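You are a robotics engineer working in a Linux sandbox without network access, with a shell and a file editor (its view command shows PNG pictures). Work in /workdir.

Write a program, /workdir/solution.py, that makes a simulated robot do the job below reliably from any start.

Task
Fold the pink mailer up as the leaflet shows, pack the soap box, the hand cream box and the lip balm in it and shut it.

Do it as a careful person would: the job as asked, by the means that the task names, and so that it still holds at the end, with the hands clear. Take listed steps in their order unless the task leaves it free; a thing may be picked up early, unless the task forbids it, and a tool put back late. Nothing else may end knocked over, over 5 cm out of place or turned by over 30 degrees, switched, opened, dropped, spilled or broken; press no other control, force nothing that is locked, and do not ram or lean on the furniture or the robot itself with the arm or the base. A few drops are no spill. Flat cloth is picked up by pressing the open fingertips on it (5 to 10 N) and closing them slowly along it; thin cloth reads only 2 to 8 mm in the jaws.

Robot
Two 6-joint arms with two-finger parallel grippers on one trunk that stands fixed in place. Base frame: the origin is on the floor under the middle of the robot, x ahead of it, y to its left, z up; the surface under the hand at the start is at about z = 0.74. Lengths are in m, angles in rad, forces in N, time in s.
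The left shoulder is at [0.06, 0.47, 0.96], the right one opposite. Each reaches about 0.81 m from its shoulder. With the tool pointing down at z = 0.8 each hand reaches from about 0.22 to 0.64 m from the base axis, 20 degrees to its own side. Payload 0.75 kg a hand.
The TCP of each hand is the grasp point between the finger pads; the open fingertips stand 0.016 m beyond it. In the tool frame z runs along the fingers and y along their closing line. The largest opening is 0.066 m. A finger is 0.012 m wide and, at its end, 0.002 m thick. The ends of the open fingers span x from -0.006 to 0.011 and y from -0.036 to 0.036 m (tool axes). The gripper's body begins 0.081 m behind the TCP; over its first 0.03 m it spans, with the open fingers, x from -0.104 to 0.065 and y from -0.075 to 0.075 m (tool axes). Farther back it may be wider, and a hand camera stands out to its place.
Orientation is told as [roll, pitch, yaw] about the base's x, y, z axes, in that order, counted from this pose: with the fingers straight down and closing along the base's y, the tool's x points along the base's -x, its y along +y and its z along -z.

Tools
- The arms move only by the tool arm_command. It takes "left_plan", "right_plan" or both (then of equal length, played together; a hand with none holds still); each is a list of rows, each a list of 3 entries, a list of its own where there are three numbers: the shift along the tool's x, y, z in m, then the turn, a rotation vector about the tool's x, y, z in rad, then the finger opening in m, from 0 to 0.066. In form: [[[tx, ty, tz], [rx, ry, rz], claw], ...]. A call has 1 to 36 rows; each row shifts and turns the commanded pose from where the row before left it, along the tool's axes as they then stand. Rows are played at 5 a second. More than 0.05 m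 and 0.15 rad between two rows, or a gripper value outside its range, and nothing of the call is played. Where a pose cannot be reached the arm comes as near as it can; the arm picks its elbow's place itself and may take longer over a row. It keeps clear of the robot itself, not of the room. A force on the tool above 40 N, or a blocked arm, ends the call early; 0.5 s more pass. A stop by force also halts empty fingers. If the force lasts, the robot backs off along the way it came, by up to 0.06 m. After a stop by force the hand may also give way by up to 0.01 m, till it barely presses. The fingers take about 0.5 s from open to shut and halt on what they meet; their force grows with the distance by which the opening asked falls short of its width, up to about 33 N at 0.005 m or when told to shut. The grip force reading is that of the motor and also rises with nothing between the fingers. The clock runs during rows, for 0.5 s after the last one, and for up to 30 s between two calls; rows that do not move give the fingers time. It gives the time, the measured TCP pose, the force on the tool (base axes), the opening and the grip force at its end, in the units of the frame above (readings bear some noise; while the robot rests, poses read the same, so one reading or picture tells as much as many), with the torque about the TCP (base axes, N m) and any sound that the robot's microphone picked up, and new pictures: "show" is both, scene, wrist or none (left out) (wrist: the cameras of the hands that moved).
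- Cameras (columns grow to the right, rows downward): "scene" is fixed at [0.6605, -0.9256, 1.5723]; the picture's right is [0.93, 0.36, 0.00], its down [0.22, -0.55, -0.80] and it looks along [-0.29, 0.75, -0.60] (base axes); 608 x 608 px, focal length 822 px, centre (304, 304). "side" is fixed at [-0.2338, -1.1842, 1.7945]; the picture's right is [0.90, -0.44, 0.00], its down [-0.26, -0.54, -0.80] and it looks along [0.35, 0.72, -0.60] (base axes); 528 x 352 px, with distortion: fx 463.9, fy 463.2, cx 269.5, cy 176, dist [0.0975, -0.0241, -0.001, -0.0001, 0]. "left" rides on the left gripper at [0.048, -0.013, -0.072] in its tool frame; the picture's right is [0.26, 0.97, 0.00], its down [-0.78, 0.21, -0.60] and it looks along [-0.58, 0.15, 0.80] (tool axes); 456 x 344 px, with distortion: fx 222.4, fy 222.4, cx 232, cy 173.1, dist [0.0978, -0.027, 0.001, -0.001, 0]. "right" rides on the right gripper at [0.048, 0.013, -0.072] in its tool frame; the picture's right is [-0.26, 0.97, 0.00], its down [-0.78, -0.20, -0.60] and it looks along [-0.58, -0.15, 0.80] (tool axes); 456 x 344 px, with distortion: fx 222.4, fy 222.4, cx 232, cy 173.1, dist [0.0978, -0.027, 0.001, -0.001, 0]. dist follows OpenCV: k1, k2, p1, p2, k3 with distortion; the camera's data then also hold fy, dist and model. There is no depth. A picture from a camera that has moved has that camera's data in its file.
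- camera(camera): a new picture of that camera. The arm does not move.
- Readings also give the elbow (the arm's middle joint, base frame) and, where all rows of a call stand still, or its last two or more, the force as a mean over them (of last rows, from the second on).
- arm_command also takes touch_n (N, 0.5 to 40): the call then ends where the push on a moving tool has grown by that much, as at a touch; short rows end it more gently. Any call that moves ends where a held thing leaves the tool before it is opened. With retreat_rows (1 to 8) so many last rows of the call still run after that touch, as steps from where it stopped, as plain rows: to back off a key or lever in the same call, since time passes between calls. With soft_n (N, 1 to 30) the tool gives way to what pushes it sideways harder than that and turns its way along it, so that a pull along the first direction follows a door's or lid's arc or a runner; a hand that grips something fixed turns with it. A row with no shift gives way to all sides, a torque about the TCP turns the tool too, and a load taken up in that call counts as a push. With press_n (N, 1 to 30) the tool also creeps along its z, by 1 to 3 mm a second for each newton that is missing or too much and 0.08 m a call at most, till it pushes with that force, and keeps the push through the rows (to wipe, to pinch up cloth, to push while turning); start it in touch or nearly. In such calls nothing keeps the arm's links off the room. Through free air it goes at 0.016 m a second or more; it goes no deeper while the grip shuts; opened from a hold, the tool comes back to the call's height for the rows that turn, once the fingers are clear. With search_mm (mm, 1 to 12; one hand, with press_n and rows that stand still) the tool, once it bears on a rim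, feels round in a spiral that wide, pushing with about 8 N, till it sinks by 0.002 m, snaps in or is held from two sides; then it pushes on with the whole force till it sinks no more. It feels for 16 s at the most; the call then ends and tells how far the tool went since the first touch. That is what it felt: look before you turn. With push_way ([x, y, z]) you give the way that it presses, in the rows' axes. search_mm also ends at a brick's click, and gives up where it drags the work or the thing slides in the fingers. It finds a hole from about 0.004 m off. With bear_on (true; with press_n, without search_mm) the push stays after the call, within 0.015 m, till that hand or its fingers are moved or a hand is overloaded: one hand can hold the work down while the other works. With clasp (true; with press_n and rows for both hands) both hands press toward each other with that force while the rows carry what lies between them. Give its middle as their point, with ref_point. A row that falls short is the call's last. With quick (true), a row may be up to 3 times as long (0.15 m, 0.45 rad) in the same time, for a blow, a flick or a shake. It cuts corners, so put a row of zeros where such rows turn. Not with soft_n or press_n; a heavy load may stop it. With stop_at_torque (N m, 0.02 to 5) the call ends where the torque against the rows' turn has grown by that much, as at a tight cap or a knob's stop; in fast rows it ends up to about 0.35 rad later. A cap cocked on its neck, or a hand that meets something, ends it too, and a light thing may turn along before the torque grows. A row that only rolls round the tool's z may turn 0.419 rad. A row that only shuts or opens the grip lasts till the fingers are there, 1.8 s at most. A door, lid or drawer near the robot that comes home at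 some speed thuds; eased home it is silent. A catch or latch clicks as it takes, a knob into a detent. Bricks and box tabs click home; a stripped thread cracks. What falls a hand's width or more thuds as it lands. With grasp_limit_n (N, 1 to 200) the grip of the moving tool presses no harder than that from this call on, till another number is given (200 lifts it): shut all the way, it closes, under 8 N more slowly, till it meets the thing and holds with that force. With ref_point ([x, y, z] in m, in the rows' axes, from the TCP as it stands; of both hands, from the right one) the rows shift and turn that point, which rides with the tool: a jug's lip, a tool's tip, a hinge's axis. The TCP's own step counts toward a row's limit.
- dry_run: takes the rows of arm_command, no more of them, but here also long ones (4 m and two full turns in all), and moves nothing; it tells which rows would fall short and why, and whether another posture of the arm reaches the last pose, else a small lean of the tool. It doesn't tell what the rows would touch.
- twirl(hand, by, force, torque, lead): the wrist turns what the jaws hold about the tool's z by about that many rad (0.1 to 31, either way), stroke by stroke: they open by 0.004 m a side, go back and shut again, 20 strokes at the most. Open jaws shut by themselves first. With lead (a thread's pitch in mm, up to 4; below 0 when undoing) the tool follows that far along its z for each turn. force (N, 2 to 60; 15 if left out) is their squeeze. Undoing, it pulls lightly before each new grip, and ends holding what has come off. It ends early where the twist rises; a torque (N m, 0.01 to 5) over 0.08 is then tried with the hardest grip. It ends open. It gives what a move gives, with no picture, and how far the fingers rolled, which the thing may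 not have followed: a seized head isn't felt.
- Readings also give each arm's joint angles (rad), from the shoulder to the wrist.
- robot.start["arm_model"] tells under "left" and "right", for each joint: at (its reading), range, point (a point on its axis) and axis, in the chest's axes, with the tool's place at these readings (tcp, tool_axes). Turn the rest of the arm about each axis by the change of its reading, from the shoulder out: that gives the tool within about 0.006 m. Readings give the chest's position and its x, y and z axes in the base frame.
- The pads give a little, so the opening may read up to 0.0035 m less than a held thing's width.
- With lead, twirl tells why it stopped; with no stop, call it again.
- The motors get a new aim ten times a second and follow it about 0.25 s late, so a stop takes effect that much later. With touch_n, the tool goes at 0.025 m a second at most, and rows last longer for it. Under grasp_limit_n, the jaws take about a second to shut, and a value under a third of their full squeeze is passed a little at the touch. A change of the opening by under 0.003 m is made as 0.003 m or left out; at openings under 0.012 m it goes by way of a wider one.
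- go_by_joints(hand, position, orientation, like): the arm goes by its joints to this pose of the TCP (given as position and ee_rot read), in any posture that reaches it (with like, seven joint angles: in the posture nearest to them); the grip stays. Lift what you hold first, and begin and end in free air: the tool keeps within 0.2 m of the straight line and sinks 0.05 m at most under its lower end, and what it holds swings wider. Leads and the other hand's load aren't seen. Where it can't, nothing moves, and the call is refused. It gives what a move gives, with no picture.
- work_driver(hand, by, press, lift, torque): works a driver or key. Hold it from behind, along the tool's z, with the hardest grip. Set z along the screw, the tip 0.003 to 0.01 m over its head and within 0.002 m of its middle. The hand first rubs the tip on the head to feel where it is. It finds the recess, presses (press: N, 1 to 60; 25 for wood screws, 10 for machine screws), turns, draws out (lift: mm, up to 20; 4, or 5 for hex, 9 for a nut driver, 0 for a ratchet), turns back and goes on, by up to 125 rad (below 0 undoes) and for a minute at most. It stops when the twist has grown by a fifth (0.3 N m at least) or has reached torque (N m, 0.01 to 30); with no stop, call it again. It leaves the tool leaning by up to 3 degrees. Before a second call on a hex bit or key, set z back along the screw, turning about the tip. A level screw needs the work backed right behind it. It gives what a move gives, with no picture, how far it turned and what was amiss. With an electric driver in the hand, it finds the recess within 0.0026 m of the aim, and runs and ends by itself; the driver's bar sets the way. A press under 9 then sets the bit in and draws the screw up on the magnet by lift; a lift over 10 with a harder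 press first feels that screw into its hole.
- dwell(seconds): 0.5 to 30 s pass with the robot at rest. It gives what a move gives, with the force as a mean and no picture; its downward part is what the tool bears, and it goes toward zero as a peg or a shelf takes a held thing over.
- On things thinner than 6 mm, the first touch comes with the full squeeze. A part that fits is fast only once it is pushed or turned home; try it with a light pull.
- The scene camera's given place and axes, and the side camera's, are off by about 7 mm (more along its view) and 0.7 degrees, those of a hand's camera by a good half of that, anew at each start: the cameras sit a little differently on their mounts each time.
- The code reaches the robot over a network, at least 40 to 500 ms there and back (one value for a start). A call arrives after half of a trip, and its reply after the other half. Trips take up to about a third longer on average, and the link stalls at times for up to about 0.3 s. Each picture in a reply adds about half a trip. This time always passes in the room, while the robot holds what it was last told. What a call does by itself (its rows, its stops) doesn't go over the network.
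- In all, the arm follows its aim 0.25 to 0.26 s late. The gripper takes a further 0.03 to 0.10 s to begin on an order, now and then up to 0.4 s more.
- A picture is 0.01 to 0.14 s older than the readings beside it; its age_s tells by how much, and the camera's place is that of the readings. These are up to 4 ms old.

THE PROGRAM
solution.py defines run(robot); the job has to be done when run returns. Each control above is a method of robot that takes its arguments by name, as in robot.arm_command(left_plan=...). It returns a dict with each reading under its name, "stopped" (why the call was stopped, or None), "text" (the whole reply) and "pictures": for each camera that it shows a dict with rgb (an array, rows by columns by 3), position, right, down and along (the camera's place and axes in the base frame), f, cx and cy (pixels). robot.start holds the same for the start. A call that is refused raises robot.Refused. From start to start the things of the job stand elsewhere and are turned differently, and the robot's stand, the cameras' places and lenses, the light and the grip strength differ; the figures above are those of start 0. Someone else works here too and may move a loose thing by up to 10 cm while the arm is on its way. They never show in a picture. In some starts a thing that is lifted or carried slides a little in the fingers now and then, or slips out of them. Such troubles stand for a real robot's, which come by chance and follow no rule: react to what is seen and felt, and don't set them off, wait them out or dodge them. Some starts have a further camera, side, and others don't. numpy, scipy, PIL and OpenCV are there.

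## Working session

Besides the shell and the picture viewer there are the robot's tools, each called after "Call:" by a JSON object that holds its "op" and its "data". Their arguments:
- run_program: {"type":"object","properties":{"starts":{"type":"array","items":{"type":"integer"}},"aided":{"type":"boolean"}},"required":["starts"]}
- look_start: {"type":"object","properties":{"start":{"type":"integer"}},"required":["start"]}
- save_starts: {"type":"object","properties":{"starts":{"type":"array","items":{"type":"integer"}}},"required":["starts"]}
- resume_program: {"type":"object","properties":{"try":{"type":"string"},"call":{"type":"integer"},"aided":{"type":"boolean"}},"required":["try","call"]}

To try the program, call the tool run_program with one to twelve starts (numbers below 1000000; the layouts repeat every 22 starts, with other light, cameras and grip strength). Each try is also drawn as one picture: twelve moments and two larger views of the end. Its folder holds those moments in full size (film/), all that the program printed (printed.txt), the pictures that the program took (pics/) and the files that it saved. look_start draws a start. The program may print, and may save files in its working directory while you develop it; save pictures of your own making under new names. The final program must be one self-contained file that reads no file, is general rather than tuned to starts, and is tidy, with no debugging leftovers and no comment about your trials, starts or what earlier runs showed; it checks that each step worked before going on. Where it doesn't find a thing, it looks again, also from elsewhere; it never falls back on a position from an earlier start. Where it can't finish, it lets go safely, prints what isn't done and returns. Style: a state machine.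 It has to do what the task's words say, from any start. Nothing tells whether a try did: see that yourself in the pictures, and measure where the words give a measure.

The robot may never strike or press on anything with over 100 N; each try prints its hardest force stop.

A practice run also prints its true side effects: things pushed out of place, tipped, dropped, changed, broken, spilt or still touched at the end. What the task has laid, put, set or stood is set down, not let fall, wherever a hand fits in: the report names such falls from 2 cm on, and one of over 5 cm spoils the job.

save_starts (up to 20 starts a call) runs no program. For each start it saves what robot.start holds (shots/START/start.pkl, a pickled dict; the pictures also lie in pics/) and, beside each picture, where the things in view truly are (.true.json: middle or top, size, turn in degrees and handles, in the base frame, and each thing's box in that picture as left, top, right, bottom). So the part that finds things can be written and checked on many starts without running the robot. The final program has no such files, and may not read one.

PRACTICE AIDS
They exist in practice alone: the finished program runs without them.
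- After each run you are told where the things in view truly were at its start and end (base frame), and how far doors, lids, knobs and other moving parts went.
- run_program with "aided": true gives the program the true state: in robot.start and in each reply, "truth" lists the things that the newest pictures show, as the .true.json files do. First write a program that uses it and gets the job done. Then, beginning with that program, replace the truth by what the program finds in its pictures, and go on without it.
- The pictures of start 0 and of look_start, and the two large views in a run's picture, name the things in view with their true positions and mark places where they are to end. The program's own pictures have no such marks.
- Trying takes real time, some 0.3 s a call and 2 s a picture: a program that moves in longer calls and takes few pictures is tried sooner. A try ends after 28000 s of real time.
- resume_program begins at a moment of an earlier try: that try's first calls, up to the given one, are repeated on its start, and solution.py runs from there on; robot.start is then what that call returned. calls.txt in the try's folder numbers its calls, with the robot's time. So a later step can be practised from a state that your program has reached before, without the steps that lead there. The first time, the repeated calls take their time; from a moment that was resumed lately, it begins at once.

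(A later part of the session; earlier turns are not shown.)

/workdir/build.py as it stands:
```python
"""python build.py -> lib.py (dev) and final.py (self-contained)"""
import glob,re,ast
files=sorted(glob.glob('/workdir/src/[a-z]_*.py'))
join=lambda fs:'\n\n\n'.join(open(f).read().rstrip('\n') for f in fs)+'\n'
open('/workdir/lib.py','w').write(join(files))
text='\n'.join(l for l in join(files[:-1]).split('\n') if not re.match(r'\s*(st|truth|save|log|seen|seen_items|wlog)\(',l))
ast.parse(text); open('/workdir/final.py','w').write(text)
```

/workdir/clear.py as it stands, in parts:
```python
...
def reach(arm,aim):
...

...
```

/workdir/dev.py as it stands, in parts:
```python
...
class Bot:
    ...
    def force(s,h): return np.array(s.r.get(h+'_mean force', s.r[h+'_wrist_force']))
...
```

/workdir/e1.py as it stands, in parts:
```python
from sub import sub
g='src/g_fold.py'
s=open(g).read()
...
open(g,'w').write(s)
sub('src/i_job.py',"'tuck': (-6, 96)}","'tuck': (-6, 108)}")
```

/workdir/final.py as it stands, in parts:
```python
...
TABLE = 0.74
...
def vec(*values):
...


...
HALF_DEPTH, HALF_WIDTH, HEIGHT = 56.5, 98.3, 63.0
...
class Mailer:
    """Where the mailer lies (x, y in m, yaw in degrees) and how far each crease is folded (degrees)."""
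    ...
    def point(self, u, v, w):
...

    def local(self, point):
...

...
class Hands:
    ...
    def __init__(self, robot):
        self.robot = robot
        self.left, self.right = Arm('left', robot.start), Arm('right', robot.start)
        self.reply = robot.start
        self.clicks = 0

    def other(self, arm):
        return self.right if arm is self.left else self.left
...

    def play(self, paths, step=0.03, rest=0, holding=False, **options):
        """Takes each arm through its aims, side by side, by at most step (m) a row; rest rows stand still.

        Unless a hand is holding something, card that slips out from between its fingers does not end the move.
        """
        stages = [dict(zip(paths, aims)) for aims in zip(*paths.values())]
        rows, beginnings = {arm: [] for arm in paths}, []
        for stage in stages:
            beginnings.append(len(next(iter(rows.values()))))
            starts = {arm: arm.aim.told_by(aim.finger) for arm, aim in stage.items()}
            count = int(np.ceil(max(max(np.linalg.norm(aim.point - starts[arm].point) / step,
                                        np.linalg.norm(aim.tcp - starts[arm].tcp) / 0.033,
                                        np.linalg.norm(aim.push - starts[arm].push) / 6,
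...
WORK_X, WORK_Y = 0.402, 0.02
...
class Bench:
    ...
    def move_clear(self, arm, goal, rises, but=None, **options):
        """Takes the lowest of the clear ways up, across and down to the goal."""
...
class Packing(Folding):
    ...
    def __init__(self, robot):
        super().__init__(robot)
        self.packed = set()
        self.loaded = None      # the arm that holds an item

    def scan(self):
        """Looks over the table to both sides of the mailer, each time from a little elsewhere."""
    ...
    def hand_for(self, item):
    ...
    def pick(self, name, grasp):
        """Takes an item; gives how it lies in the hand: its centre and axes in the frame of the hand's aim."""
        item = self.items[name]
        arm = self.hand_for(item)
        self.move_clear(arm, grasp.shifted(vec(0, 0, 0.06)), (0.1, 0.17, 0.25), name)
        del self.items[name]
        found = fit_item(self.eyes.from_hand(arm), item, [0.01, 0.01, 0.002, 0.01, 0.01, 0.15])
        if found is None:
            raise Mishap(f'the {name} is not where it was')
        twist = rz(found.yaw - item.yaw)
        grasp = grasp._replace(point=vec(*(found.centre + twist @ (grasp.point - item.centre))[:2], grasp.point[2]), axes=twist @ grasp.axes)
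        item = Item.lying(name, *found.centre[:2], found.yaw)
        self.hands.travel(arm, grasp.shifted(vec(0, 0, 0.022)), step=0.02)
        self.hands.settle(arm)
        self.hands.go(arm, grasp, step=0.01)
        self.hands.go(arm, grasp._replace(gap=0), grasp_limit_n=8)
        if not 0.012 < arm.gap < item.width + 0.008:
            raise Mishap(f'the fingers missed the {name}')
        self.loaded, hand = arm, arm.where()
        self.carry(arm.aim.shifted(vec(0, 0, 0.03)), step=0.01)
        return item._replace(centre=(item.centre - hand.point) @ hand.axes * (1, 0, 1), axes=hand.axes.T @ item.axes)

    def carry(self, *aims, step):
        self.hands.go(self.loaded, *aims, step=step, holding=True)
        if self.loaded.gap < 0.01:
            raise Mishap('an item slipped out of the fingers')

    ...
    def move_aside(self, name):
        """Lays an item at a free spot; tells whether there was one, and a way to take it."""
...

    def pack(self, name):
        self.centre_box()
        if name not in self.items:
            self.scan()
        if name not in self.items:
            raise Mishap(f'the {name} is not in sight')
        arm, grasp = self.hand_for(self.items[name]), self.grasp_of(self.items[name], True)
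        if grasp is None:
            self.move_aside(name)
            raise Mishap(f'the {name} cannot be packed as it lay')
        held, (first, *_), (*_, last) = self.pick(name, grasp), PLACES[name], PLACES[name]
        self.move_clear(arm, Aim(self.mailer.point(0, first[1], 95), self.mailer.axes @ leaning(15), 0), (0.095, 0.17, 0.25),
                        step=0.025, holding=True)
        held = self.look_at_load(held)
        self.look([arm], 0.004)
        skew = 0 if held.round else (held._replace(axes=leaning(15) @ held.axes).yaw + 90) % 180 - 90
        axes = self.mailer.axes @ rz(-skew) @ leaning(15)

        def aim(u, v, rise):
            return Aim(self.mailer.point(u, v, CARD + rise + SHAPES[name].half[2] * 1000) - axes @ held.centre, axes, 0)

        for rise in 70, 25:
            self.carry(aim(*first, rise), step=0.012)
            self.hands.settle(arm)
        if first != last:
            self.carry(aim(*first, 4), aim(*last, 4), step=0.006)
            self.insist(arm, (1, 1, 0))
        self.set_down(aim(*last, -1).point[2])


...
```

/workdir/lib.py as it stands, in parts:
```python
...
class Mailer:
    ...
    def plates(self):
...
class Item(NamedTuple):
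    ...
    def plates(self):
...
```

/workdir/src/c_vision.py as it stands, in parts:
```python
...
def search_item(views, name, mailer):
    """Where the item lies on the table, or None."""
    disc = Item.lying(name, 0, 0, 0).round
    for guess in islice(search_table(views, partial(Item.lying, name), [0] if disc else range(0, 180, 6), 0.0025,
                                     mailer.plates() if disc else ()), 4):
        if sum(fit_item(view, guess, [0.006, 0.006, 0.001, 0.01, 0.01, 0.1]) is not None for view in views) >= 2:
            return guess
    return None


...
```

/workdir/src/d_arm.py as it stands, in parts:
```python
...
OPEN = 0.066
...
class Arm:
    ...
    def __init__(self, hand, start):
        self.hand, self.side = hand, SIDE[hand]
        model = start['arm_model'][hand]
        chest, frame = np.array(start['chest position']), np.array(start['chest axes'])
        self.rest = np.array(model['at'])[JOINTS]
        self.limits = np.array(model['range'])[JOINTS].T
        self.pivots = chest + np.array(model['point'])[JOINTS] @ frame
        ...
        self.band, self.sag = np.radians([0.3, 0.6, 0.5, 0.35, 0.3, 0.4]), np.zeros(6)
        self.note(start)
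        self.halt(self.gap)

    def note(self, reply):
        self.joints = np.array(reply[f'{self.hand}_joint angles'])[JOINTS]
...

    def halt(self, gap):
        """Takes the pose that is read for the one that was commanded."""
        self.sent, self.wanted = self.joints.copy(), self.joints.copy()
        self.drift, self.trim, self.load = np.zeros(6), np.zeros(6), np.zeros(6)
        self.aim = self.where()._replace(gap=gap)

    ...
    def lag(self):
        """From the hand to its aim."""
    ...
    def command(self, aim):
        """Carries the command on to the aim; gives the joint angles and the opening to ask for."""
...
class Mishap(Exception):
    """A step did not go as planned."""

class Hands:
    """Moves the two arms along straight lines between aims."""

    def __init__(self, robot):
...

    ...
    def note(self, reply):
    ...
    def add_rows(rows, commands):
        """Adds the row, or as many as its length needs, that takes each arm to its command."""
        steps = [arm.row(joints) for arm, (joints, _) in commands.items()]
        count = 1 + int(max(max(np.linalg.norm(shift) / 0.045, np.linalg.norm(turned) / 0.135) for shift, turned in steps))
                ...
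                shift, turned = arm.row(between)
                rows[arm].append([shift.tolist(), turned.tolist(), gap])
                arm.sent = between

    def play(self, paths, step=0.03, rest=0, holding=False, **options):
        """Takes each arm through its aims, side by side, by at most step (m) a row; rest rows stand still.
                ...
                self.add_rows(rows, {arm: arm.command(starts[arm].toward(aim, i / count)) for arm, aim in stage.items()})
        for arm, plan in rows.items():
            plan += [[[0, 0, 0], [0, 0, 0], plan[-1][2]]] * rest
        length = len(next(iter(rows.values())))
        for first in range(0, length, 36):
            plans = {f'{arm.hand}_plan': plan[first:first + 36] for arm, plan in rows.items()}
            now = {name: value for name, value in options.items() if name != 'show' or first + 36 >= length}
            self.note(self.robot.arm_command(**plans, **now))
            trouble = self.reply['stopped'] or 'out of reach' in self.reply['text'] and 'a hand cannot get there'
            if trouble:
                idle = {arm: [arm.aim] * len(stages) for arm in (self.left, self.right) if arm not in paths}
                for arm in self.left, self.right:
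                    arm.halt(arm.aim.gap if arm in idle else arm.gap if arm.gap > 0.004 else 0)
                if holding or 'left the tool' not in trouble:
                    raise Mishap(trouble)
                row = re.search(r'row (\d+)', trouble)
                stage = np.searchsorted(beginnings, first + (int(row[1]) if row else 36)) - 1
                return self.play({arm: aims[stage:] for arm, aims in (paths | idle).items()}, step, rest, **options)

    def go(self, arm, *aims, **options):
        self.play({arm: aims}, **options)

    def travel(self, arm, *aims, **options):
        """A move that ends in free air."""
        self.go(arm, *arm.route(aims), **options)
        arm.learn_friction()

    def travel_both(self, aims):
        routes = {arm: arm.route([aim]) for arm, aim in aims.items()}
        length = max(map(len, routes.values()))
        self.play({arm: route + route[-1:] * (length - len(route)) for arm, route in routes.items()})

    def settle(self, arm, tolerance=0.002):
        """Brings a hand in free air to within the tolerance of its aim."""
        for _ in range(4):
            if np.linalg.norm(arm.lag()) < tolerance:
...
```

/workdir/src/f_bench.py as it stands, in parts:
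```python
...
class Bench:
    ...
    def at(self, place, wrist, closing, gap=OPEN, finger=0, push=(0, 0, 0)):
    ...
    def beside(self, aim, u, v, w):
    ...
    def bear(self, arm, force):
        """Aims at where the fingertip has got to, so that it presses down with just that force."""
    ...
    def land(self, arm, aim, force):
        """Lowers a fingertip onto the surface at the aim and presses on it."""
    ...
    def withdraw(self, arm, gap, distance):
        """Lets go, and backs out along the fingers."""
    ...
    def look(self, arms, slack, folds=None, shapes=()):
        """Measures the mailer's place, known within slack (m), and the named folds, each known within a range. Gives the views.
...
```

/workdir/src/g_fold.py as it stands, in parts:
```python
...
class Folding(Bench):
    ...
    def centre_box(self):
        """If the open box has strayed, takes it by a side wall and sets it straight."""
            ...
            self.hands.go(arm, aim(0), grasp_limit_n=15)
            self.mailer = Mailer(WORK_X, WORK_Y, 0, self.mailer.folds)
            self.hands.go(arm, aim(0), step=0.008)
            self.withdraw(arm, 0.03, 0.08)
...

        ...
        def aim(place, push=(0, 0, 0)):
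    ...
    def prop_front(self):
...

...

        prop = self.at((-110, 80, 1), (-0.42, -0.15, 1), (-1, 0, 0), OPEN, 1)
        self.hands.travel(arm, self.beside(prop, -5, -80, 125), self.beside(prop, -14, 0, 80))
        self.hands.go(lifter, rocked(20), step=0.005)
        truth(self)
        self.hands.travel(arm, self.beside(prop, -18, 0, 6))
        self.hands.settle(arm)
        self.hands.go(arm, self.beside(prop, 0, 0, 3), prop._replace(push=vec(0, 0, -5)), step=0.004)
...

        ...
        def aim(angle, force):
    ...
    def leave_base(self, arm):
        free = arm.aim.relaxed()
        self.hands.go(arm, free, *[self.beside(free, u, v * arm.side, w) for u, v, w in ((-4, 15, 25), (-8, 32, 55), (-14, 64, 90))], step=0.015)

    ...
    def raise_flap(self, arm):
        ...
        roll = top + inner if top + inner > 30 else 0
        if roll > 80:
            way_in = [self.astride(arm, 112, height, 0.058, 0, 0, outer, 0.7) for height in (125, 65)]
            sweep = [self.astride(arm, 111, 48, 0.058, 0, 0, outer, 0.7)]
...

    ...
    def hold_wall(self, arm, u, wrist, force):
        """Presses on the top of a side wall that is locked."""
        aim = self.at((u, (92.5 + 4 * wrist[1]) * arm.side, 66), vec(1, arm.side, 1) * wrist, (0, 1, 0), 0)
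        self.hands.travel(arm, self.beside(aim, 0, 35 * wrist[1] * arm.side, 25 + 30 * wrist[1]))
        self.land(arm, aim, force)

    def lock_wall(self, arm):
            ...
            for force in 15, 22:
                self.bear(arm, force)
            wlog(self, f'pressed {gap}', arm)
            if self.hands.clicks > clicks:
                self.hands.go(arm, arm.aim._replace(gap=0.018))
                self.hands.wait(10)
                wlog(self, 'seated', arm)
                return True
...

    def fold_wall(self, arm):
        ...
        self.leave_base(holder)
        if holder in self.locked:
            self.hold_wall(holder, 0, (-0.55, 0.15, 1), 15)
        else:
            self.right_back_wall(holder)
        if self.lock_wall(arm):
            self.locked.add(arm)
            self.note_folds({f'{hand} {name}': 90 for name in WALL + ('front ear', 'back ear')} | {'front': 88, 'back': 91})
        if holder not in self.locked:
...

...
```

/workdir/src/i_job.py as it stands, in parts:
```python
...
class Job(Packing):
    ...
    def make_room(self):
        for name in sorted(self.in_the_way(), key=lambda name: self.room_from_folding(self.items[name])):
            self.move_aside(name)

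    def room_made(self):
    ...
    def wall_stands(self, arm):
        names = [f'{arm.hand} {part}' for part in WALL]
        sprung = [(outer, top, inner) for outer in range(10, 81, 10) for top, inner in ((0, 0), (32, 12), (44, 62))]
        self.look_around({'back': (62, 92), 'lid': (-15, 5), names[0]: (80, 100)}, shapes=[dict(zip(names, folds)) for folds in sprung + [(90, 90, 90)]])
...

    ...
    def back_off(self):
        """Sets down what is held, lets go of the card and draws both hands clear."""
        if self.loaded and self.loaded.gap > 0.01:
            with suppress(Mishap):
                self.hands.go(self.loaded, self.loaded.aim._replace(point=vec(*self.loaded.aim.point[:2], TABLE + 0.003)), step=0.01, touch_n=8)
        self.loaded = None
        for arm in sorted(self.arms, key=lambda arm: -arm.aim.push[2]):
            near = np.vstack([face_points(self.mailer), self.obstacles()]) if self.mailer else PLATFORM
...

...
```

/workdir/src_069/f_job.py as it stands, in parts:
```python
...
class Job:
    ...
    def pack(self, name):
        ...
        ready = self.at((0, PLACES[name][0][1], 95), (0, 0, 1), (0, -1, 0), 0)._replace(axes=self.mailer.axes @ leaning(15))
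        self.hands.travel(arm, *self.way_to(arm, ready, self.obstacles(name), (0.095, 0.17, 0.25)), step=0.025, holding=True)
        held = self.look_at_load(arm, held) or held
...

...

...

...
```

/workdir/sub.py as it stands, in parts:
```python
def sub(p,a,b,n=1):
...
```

```bash
cd /workdir && cat sub.py && cat > e2.py <<'E'
from sub import sub
# --- hands
sub('src/d_arm.py','''    def halt(self, gap):
        """Takes the pose that is read for the one that was commanded."""
        self.sent, self.wanted = self.joints.copy(), self.joints.copy()
''','''    def halt(self, gap):
        """Takes the pose that is read for the one that is wanted."""
        self.wanted = self.joints.copy()
''')
sub('src/d_arm.py','''        self.note(start)
        self.halt(self.gap)
''','''        self.note(start)
        self.sent = self.joints
        self.halt(self.gap)
''')
sub('src/d_arm.py','''        """Adds the row, or as many as its length needs, that takes each arm to its command."""
''','''        """Adds the row, or as many as its length needs, that takes each arm to its command; with each, its start and end."""
''')
sub('src/d_arm.py','''                rows[arm].append([shift.tolist(), turned.tolist(), gap])
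''','''                rows[arm].append(([shift.tolist(), turned.tolist(), gap], arm.sent, between))
''')
s=open('src/d_arm.py').read()
a=s.index("        for arm, plan in rows.items():\n            plan += ")
b=s.index("    def go(self")
s=s[:a]+'''        for arm, plan in rows.items():
            plan += [([[0, 0, 0], [0, 0, 0], plan[-1][0][2]], arm.sent, arm.sent)] * rest
        length = len(next(iter(rows.values())))
        for first in range(0, length, 36):
            plans = {f'{arm.hand}_plan': [row for row, _, _ in plan[first:first + 36]] for arm, plan in rows.items()}
            now = {name: value for name, value in options.items() if name != 'show' or first + 36 >= length}
            self.note(self.robot.arm_command(**plans, **now))
            stop, short = self.reply['stopped'], re.search(r'(\\w+) hand out of reach.*?short by ([\\d.]+) m', self.reply['text'])
            if not stop and not short:
                continue
            number = re.search(r'row (\\d+)', stop or short[0])
            row = min(first + (int(number[1]) if number else 36), length) - 1
            stage = np.searchsorted(beginnings, row, side='right') - 1
            if stop:
                idle = {arm: [arm.aim] * len(stages) for arm in (self.left, self.right) if arm not in paths}
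                for arm in self.left, self.right:
                    arm.sent = arm.joints
                    arm.halt(arm.aim.gap if arm in idle else arm.gap if arm.gap > 0.004 else 0)
                if 'left the tool' not in stop:
                    raise Mishap(stop)
                if holding:
                    raise Slip
                return self.play({arm: aims[stage:] for arm, aims in (paths | idle).items()}, step, rest, **options)
            for arm, plan in rows.items():
                (shift, _, gap), before, after = plan[row]
                arm.sent = after + (before - after) * min(1, (arm.hand == short[1]) * float(short[2]) / (np.linalg.norm(shift) + 1e-6))
                arm.halt(gap)
            if any(np.linalg.norm(arm.aim.tcp - aim.tcp) > 0.02 for arm, aim in stages[stage].items()):
                raise Mishap('a hand cannot get there')
            if stages[stage + 1:]:
                self.play({arm: aims[stage + 1:] for arm, aims in paths.items()}, step, rest, holding, **options)
            return

'''+s[b:]
s=s.replace('''class Hands:
''','''class Slip(Mishap):
    def __str__(self):
        return 'an item slipped out of the fingers'


class Hands:
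''')
open('src/d_arm.py','w').write(s)
# --- land
sub('src/f_bench.py','''        self.bear(arm, force)

    def hold(''','''        self.bear(arm, force)
        log('   borne', force, arm.lag() * 1000, arm.force)
        if force > 12 and arm.lag()[2] > 0.003 and arm.force[2] < force / 2:
            raise Mishap('a fingertip slid off the card')

    def hold(''')
sub('src/g_fold.py','''((-4, 15, 25), (-8, 32, 55), (-14, 64, 90))]''','''((-4, 15, 25), (-8, 27, 55), (-10, 29, 82), (-14, 64, 100))]''')
sub('src/g_fold.py','''        aim = self.at((u, (92.5 + 4 * wrist[1]) * arm.side, 66), vec(1, arm.side, 1) * wrist, (0, 1, 0), 0)
        self.hands.travel(arm, self.beside(aim, 0, 35 * wrist[1] * arm.side, 25 + 30 * wrist[1]))
        self.land(arm, aim, force)
''','''        aim = partial(self.at, (u, (92.5 + wrist[1]) * arm.side, 66), vec(1, arm.side, 1) * wrist, (0, 1, 0), 0)
        self.hands.travel(arm, self.beside(aim(), 0, 35 * wrist[1] * arm.side, 34 + 20 * wrist[1]), self.beside(aim(), 0, 5 * arm.side, 22))
        self.look([arm], 0.005)
        self.land(arm, aim(), force)
''')
sub('src/g_fold.py','''        self.hands.travel(arm, self.beside(prop, -5, -80, 125), self.beside(prop, -14, 0, 80))
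''','''        steep = self.at((-128, 80, 7), (-0.22, -0.15, 1), (-1, 0, 0), OPEN, 1)
        self.hands.travel(arm, self.beside(prop, -5, -80, 125), self.beside(prop, -14, 0, 80))
''')
sub('src/g_fold.py','''        self.hands.travel(arm, self.beside(prop, -18, 0, 6))
''','''        self.hands.travel(arm, steep)
''')
sub('src/g_fold.py','''        if roll > 80:
''','''        if roll > 55:
''')
sub('src/i_job.py','''((0, 0), (32, 12), (44, 62))''','''((0, 0), (32, 12), (56, 8), (44, 62))''')
sub('src/g_fold.py','''        if holder in self.locked:
            self.withdraw(holder, 0, 0.07)
''','''        if holder in self.locked:
            self.withdraw(holder, 0, 0.07)
            if arm in self.locked:
                self.hold_wall(arm, 0, (-0.55, 0.15, 1), 18)
                wlog(self, 'top pressed', arm)
                self.withdraw(arm, 0, 0.07)
''')
sub('src/c_vision.py','''                                     mailer.plates() if disc else ()), 4):''','''                                     mailer.plates() if disc or mailer.folds['back'] > 30 else ()), 4):''')
E
python e2.py; grep -n "centre_box" src/*.py
```

```text
def sub(p,a,b,n=1):
    p='/workdir/'+p; s=open(p).read(); assert a in s,(p,a); open(p,'w').write(s.replace(a,b) if n==0 else s.replace(a,b,n))
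src/g_fold.py:49:    def centre_box(self):
src/g_fold.py:400:        self.centre_box()
src/h_pack.py:148:        self.centre_box()
```

```bash
cd /workdir && cat > e2.py <<'E'
from sub import sub
sub('src/d_arm.py','''class Slip(Mishap):
    def __str__(self):
        return 'an item slipped out of the fingers'


''','')
sub('src/d_arm.py','''        self.clicks = 0
''','''        self.clicks = 0
        self.loaded = None      # the arm that holds an item
''')
sub('src/d_arm.py','rest=0, holding=False, **options','rest=0, **options')
sub('src/d_arm.py','''        Unless a hand is holding something, card that slips out from between its fingers does not end the move.
''','''        The move goes on if card slips out from between the fingers, or if an aim is only just out of reach.
''')
sub('src/d_arm.py','''                if holding:
                    raise Slip
''','''                if self.loaded:
                    self.loaded = None
                    raise Mishap('an item slipped out of the fingers')
''')
sub('src/d_arm.py','step, rest, holding, **options','step, rest, **options')
sub('src/h_pack.py','''        self.loaded = None      # the arm that holds an item
''','''        self.fetched_by = self.right    # the arm that last went for an item
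''')
sub('src/h_pack.py','self.loaded','self.hands.loaded',0)
sub('src/h_pack.py',', holding=True','',0)
sub('src/h_pack.py','''        self.hands.go(self.hands.loaded, *aims, step=step)
        if self.hands.loaded.gap < 0.01:
''','''        arm = self.hands.loaded
        self.hands.go(arm, *aims, step=step)
        if arm.gap < 0.01:
''')
sub('src/h_pack.py','''        arm = self.hand_for(item)
        self.move_clear(arm, grasp.shifted''','''        arm = self.fetched_by = self.hand_for(item)
        self.move_clear(arm, grasp.shifted''')
sub('src/h_pack.py','''    def pack(self, name):
        self.centre_box()
        if name not in self.items:
            self.scan()
        if name not in self.items:
            raise Mishap(f'the {name} is not in sight')
''','''    def find_again(self, name):
        """Looks for an item that was moved or fell; if it may lie close by the box, that is set farther off."""
        self.scan()
        if name not in self.items or abs(self.mailer.local(self.items[name].centre)[1]) < HALF_WIDTH + 85:
            self.set_box(WORK_Y - 0.08 * self.fetched_by.side)
            self.scan()
        if name not in self.items:
            raise Mishap(f'the {name} is not in sight')

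    def pack(self, name):
        if name in self.items:
            self.set_box(WORK_Y)
        else:
            self.find_again(name)
''')
sub('src/h_pack.py','''            self.move_aside(name)
            raise Mishap''','''            if not self.move_aside(name):
                del self.items[name]
            raise Mishap''')
sub('src/h_pack.py''','''(0.095, 0.17, 0.25),
                        step=0.025)''','''(0.095, 0.17, 0.25))''')
sub('src/i_job.py','''        if self.loaded and self.loaded.gap > 0.01:
            with suppress(Mishap):
                self.hands.go(self.loaded, self.loaded.aim._replace(point=vec(*self.loaded.aim.point[:2], TABLE + 0.003)), step=0.01, touch_n=8)
        self.loaded = None
''','''        loaded = self.hands.loaded
        if loaded and loaded.gap > 0.01:
            with suppress(Mishap):
                self.hands.go(loaded, loaded.aim._replace(point=vec(*loaded.aim.point[:2], TABLE + 0.003)), step=0.01, touch_n=8)
        self.hands.loaded = None
''')
sub('src/g_fold.py','''    def centre_box(self):
        """If the open box has strayed, takes it by a side wall and sets it straight."""
        arm, strayed = self.left, vec(self.mailer.x - WORK_X, self.mailer.y - WORK_Y, self.mailer.yaw) / (0.015, 0.03, 7)
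''','''    def set_box(self, y):
        """Unless the open box stands straight at y, takes it by a side wall and slides it there."""
        arm, strayed = self.left, vec(self.mailer.x - WORK_X, self.mailer.y - y, self.mailer.yaw) / (0.015, 0.03, 7)
''')
sub('src/g_fold.py','''            self.mailer = Mailer(WORK_X, WORK_Y, 0, self.mailer.folds)
            self.hands.go(arm, aim(0), step=0.008)''','''            self.mailer = Mailer(WORK_X, y, 0, self.mailer.folds)
            self.hands.go(arm, aim(0), step=0.008)''')
sub('src/g_fold.py','self.centre_box()','self.set_box(WORK_Y)')
E
python e2.py; python build.py; cat dry.py | head -60; cat t9.py; python -m pyflakes final.py 2>&1 | head
```

```text
"""offline: plays Job methods with a perfect arm; reports reach, joints, clearances"""
import lib,pickle,numpy as np,harness,inspect,clear
from lib import *
np.set_printoptions(precision=0,suppress=True,linewidth=220)
lib.wlog=lib.st=lib.truth=lib.save=lib.seen=lambda *a,**k:None; lib.log=lambda *a:None
class Fake:
    def __init__(s,start): s.start=start; s.all={}
VERB=0; STATE={}; TRACE=[]; LIMIT=6
_folded=Mailer.folded; _init=Aim.__new__
def make(x=.39,y=0,yaw=0,folds=None,start=9):
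    j=Job(Fake(pickle.load(open(f'/workdir/shots/{start}/start.pkl','rb')))); j.mailer=Mailer(x,y,yaw,folds); H=j.hands
    for name in('on','against'):
        if hasattr(j,name):
            def wrap(f):
                def g(panel,folds,*a,**k):
                    aim=f(panel,folds,*a,**k); STATE[id(aim.axes)]=(aim.axes,j.mailer.folded(folds),panel); return aim
                return g
            setattr(j,name,wrap(getattr(j,name)))
    def play(paths,step=.03,rest=0,**k):
        f=[x for x in inspect.stack()[1:] if x.function not in('go','travel','play','settle','<lambda>','travel_both')][0]
        res={a:dict(miss=0,Q=[],C={}) for a in paths}
        for aims in zip(*paths.values()):
            a0={arm:arm.aim for arm in paths}
            for i in range(1,5):
                for arm,aim in zip(paths,aims): arm.command(a0[arm].toward(aim,i/4))
                for arm,aim in zip(paths,aims):
                    r=res[arm]; r['Q'].append(arm.wanted); r['miss']=max(r['miss'],arm.miss(arm.aim,arm.wanted))
                    s=STATE.get(id(aim.axes))
                    if i==4 or (i==2 and not s):
                        m=s[1] if s else j.mailer; TRACE.append((f.function,arm.hand,arm.aim,m))
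                        for kk,v in clear.clearances(arm.aim,m,H.other(arm).aim).items(): r['C'][kk]=min(v,r['C'].get(kk,999))
        for arm,r in res.items():
            arm.joints=arm.wanted.copy(); arm.gap=max(arm.aim.gap,.002); Q=np.degrees(r['Q'])
            C={k:v for k,v in r['C'].items() if v<(LIMIT+8 if k.endswith(('hand','platform','table','caddy','easel')) else LIMIT) and ('tip' not in k or v<-1 or 'hand' in k)}
            bad=r['miss']>.001 or np.abs(Q[:,4]).min()<14 or C
            if bad or VERB: print(f'{f.function}:{f.lineno}',arm.hand[0],'MISS %.0f'%(r['miss']*1e3) if r['miss']>.001 else '',Q[-1],'Q6 %.0f'%np.abs(Q[:,4]).min() if np.abs(Q[:,4]).min()<20 else '',harness.short(clear.worst(C,5,True)))
    H.play=play; H.wait=lambda s:None; H.settle=lambda *a,**k:None; j.look=lambda *a,**k:None; j.land=lambda arm,aim,f:H.travel(arm,j.beside(aim,0,0,8),aim)
    H.play({a:[j.parked(a)] for a in (j.left,j.right)})
    return j
import dry,clear,sys,io,contextlib,re
from lay import *
def low():
    P=np.vstack([p for f,h,a,m in dry.TRACE for p in clear.parts(a).values()]); return P[P[:,2]<TABLE+.028]
for s in map(int,sys.argv[1:]):
    m=layout(s)['pink mailer']; j=dry.make(*m['centre'][:2],m['yaw']+90); j.far=rim_points(j.mailer)[:,0].max(); clear.FOOT[0]=j.far+.033
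    out=io.StringIO()
    with contextlib.redirect_stdout(out):
        j.lay_straight(); j.lift_wing(); j.note_folds({'left wing':24}); j.look_around(); j.raise_back(); j.note_folds({'back':39,'left wing':10}); j.look_around()
        j.fold_back(); j.note_folds({'back':78}); j.look_around(); j.fold_front(); j.note_folds({'front':88}); j.look_around()
    print('--',s,round(j.far,3)); seen=set()
    for l in out.getvalue().split('\n'):
        bad=re.findall(r'MISS \d+|Q6 \d+|\S+\|(?:hand|platform|table|easel|caddy) -?\d+|(?:rail|cam|brk|wrist)\|[^,]+',l)
        k=(l.split(' ')[0],l.split(' ')[1:2] and l.split(' ')[1],tuple(re.sub(r' -?\d+','',b) for b in bad))
        if bad and k not in seen: seen.add(k); print('  ',*k[:2],bad)
P=low()
for x in np.arange(.24,.66,.04):
    q=P[abs(P[:,0]-x)<.02]
    if len(q): print('x %.2f y %.2f %.2f'%(x,q[:,1].min(),q[:,1].max()),end='; ')
python3.13: No module named pyflakes
```

```bash
cd /workdir && python t9.py 18 | cut -c1-200
```

```text
-- 18 0.534
   hold:1014 l ['brk|L.wing 1']
   hold:1014 r ['brk|R.wing 2']
   slide_to:1136 l ['brk|L.wing 1']
   slide_to:1136 r ['brk|R.wing 3']
   bear:983 l ['brk|L.wing 2']
   bear:983 r ['brk|R.wing 4']
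   let_go:1017 l ['brk|L.wing 1']
   let_go:1017 r ['brk|R.wing 2']
x 0.24 y -0.15 0.09; x 0.28 y -0.23 0.12; x 0.32 y -0.23 0.16; x 0.36 y -0.18 0.27; x 0.40 y -0.14 0.20; x 0.44 y -0.04 0.21; x 0.48 y 0.14 0.21; 
```

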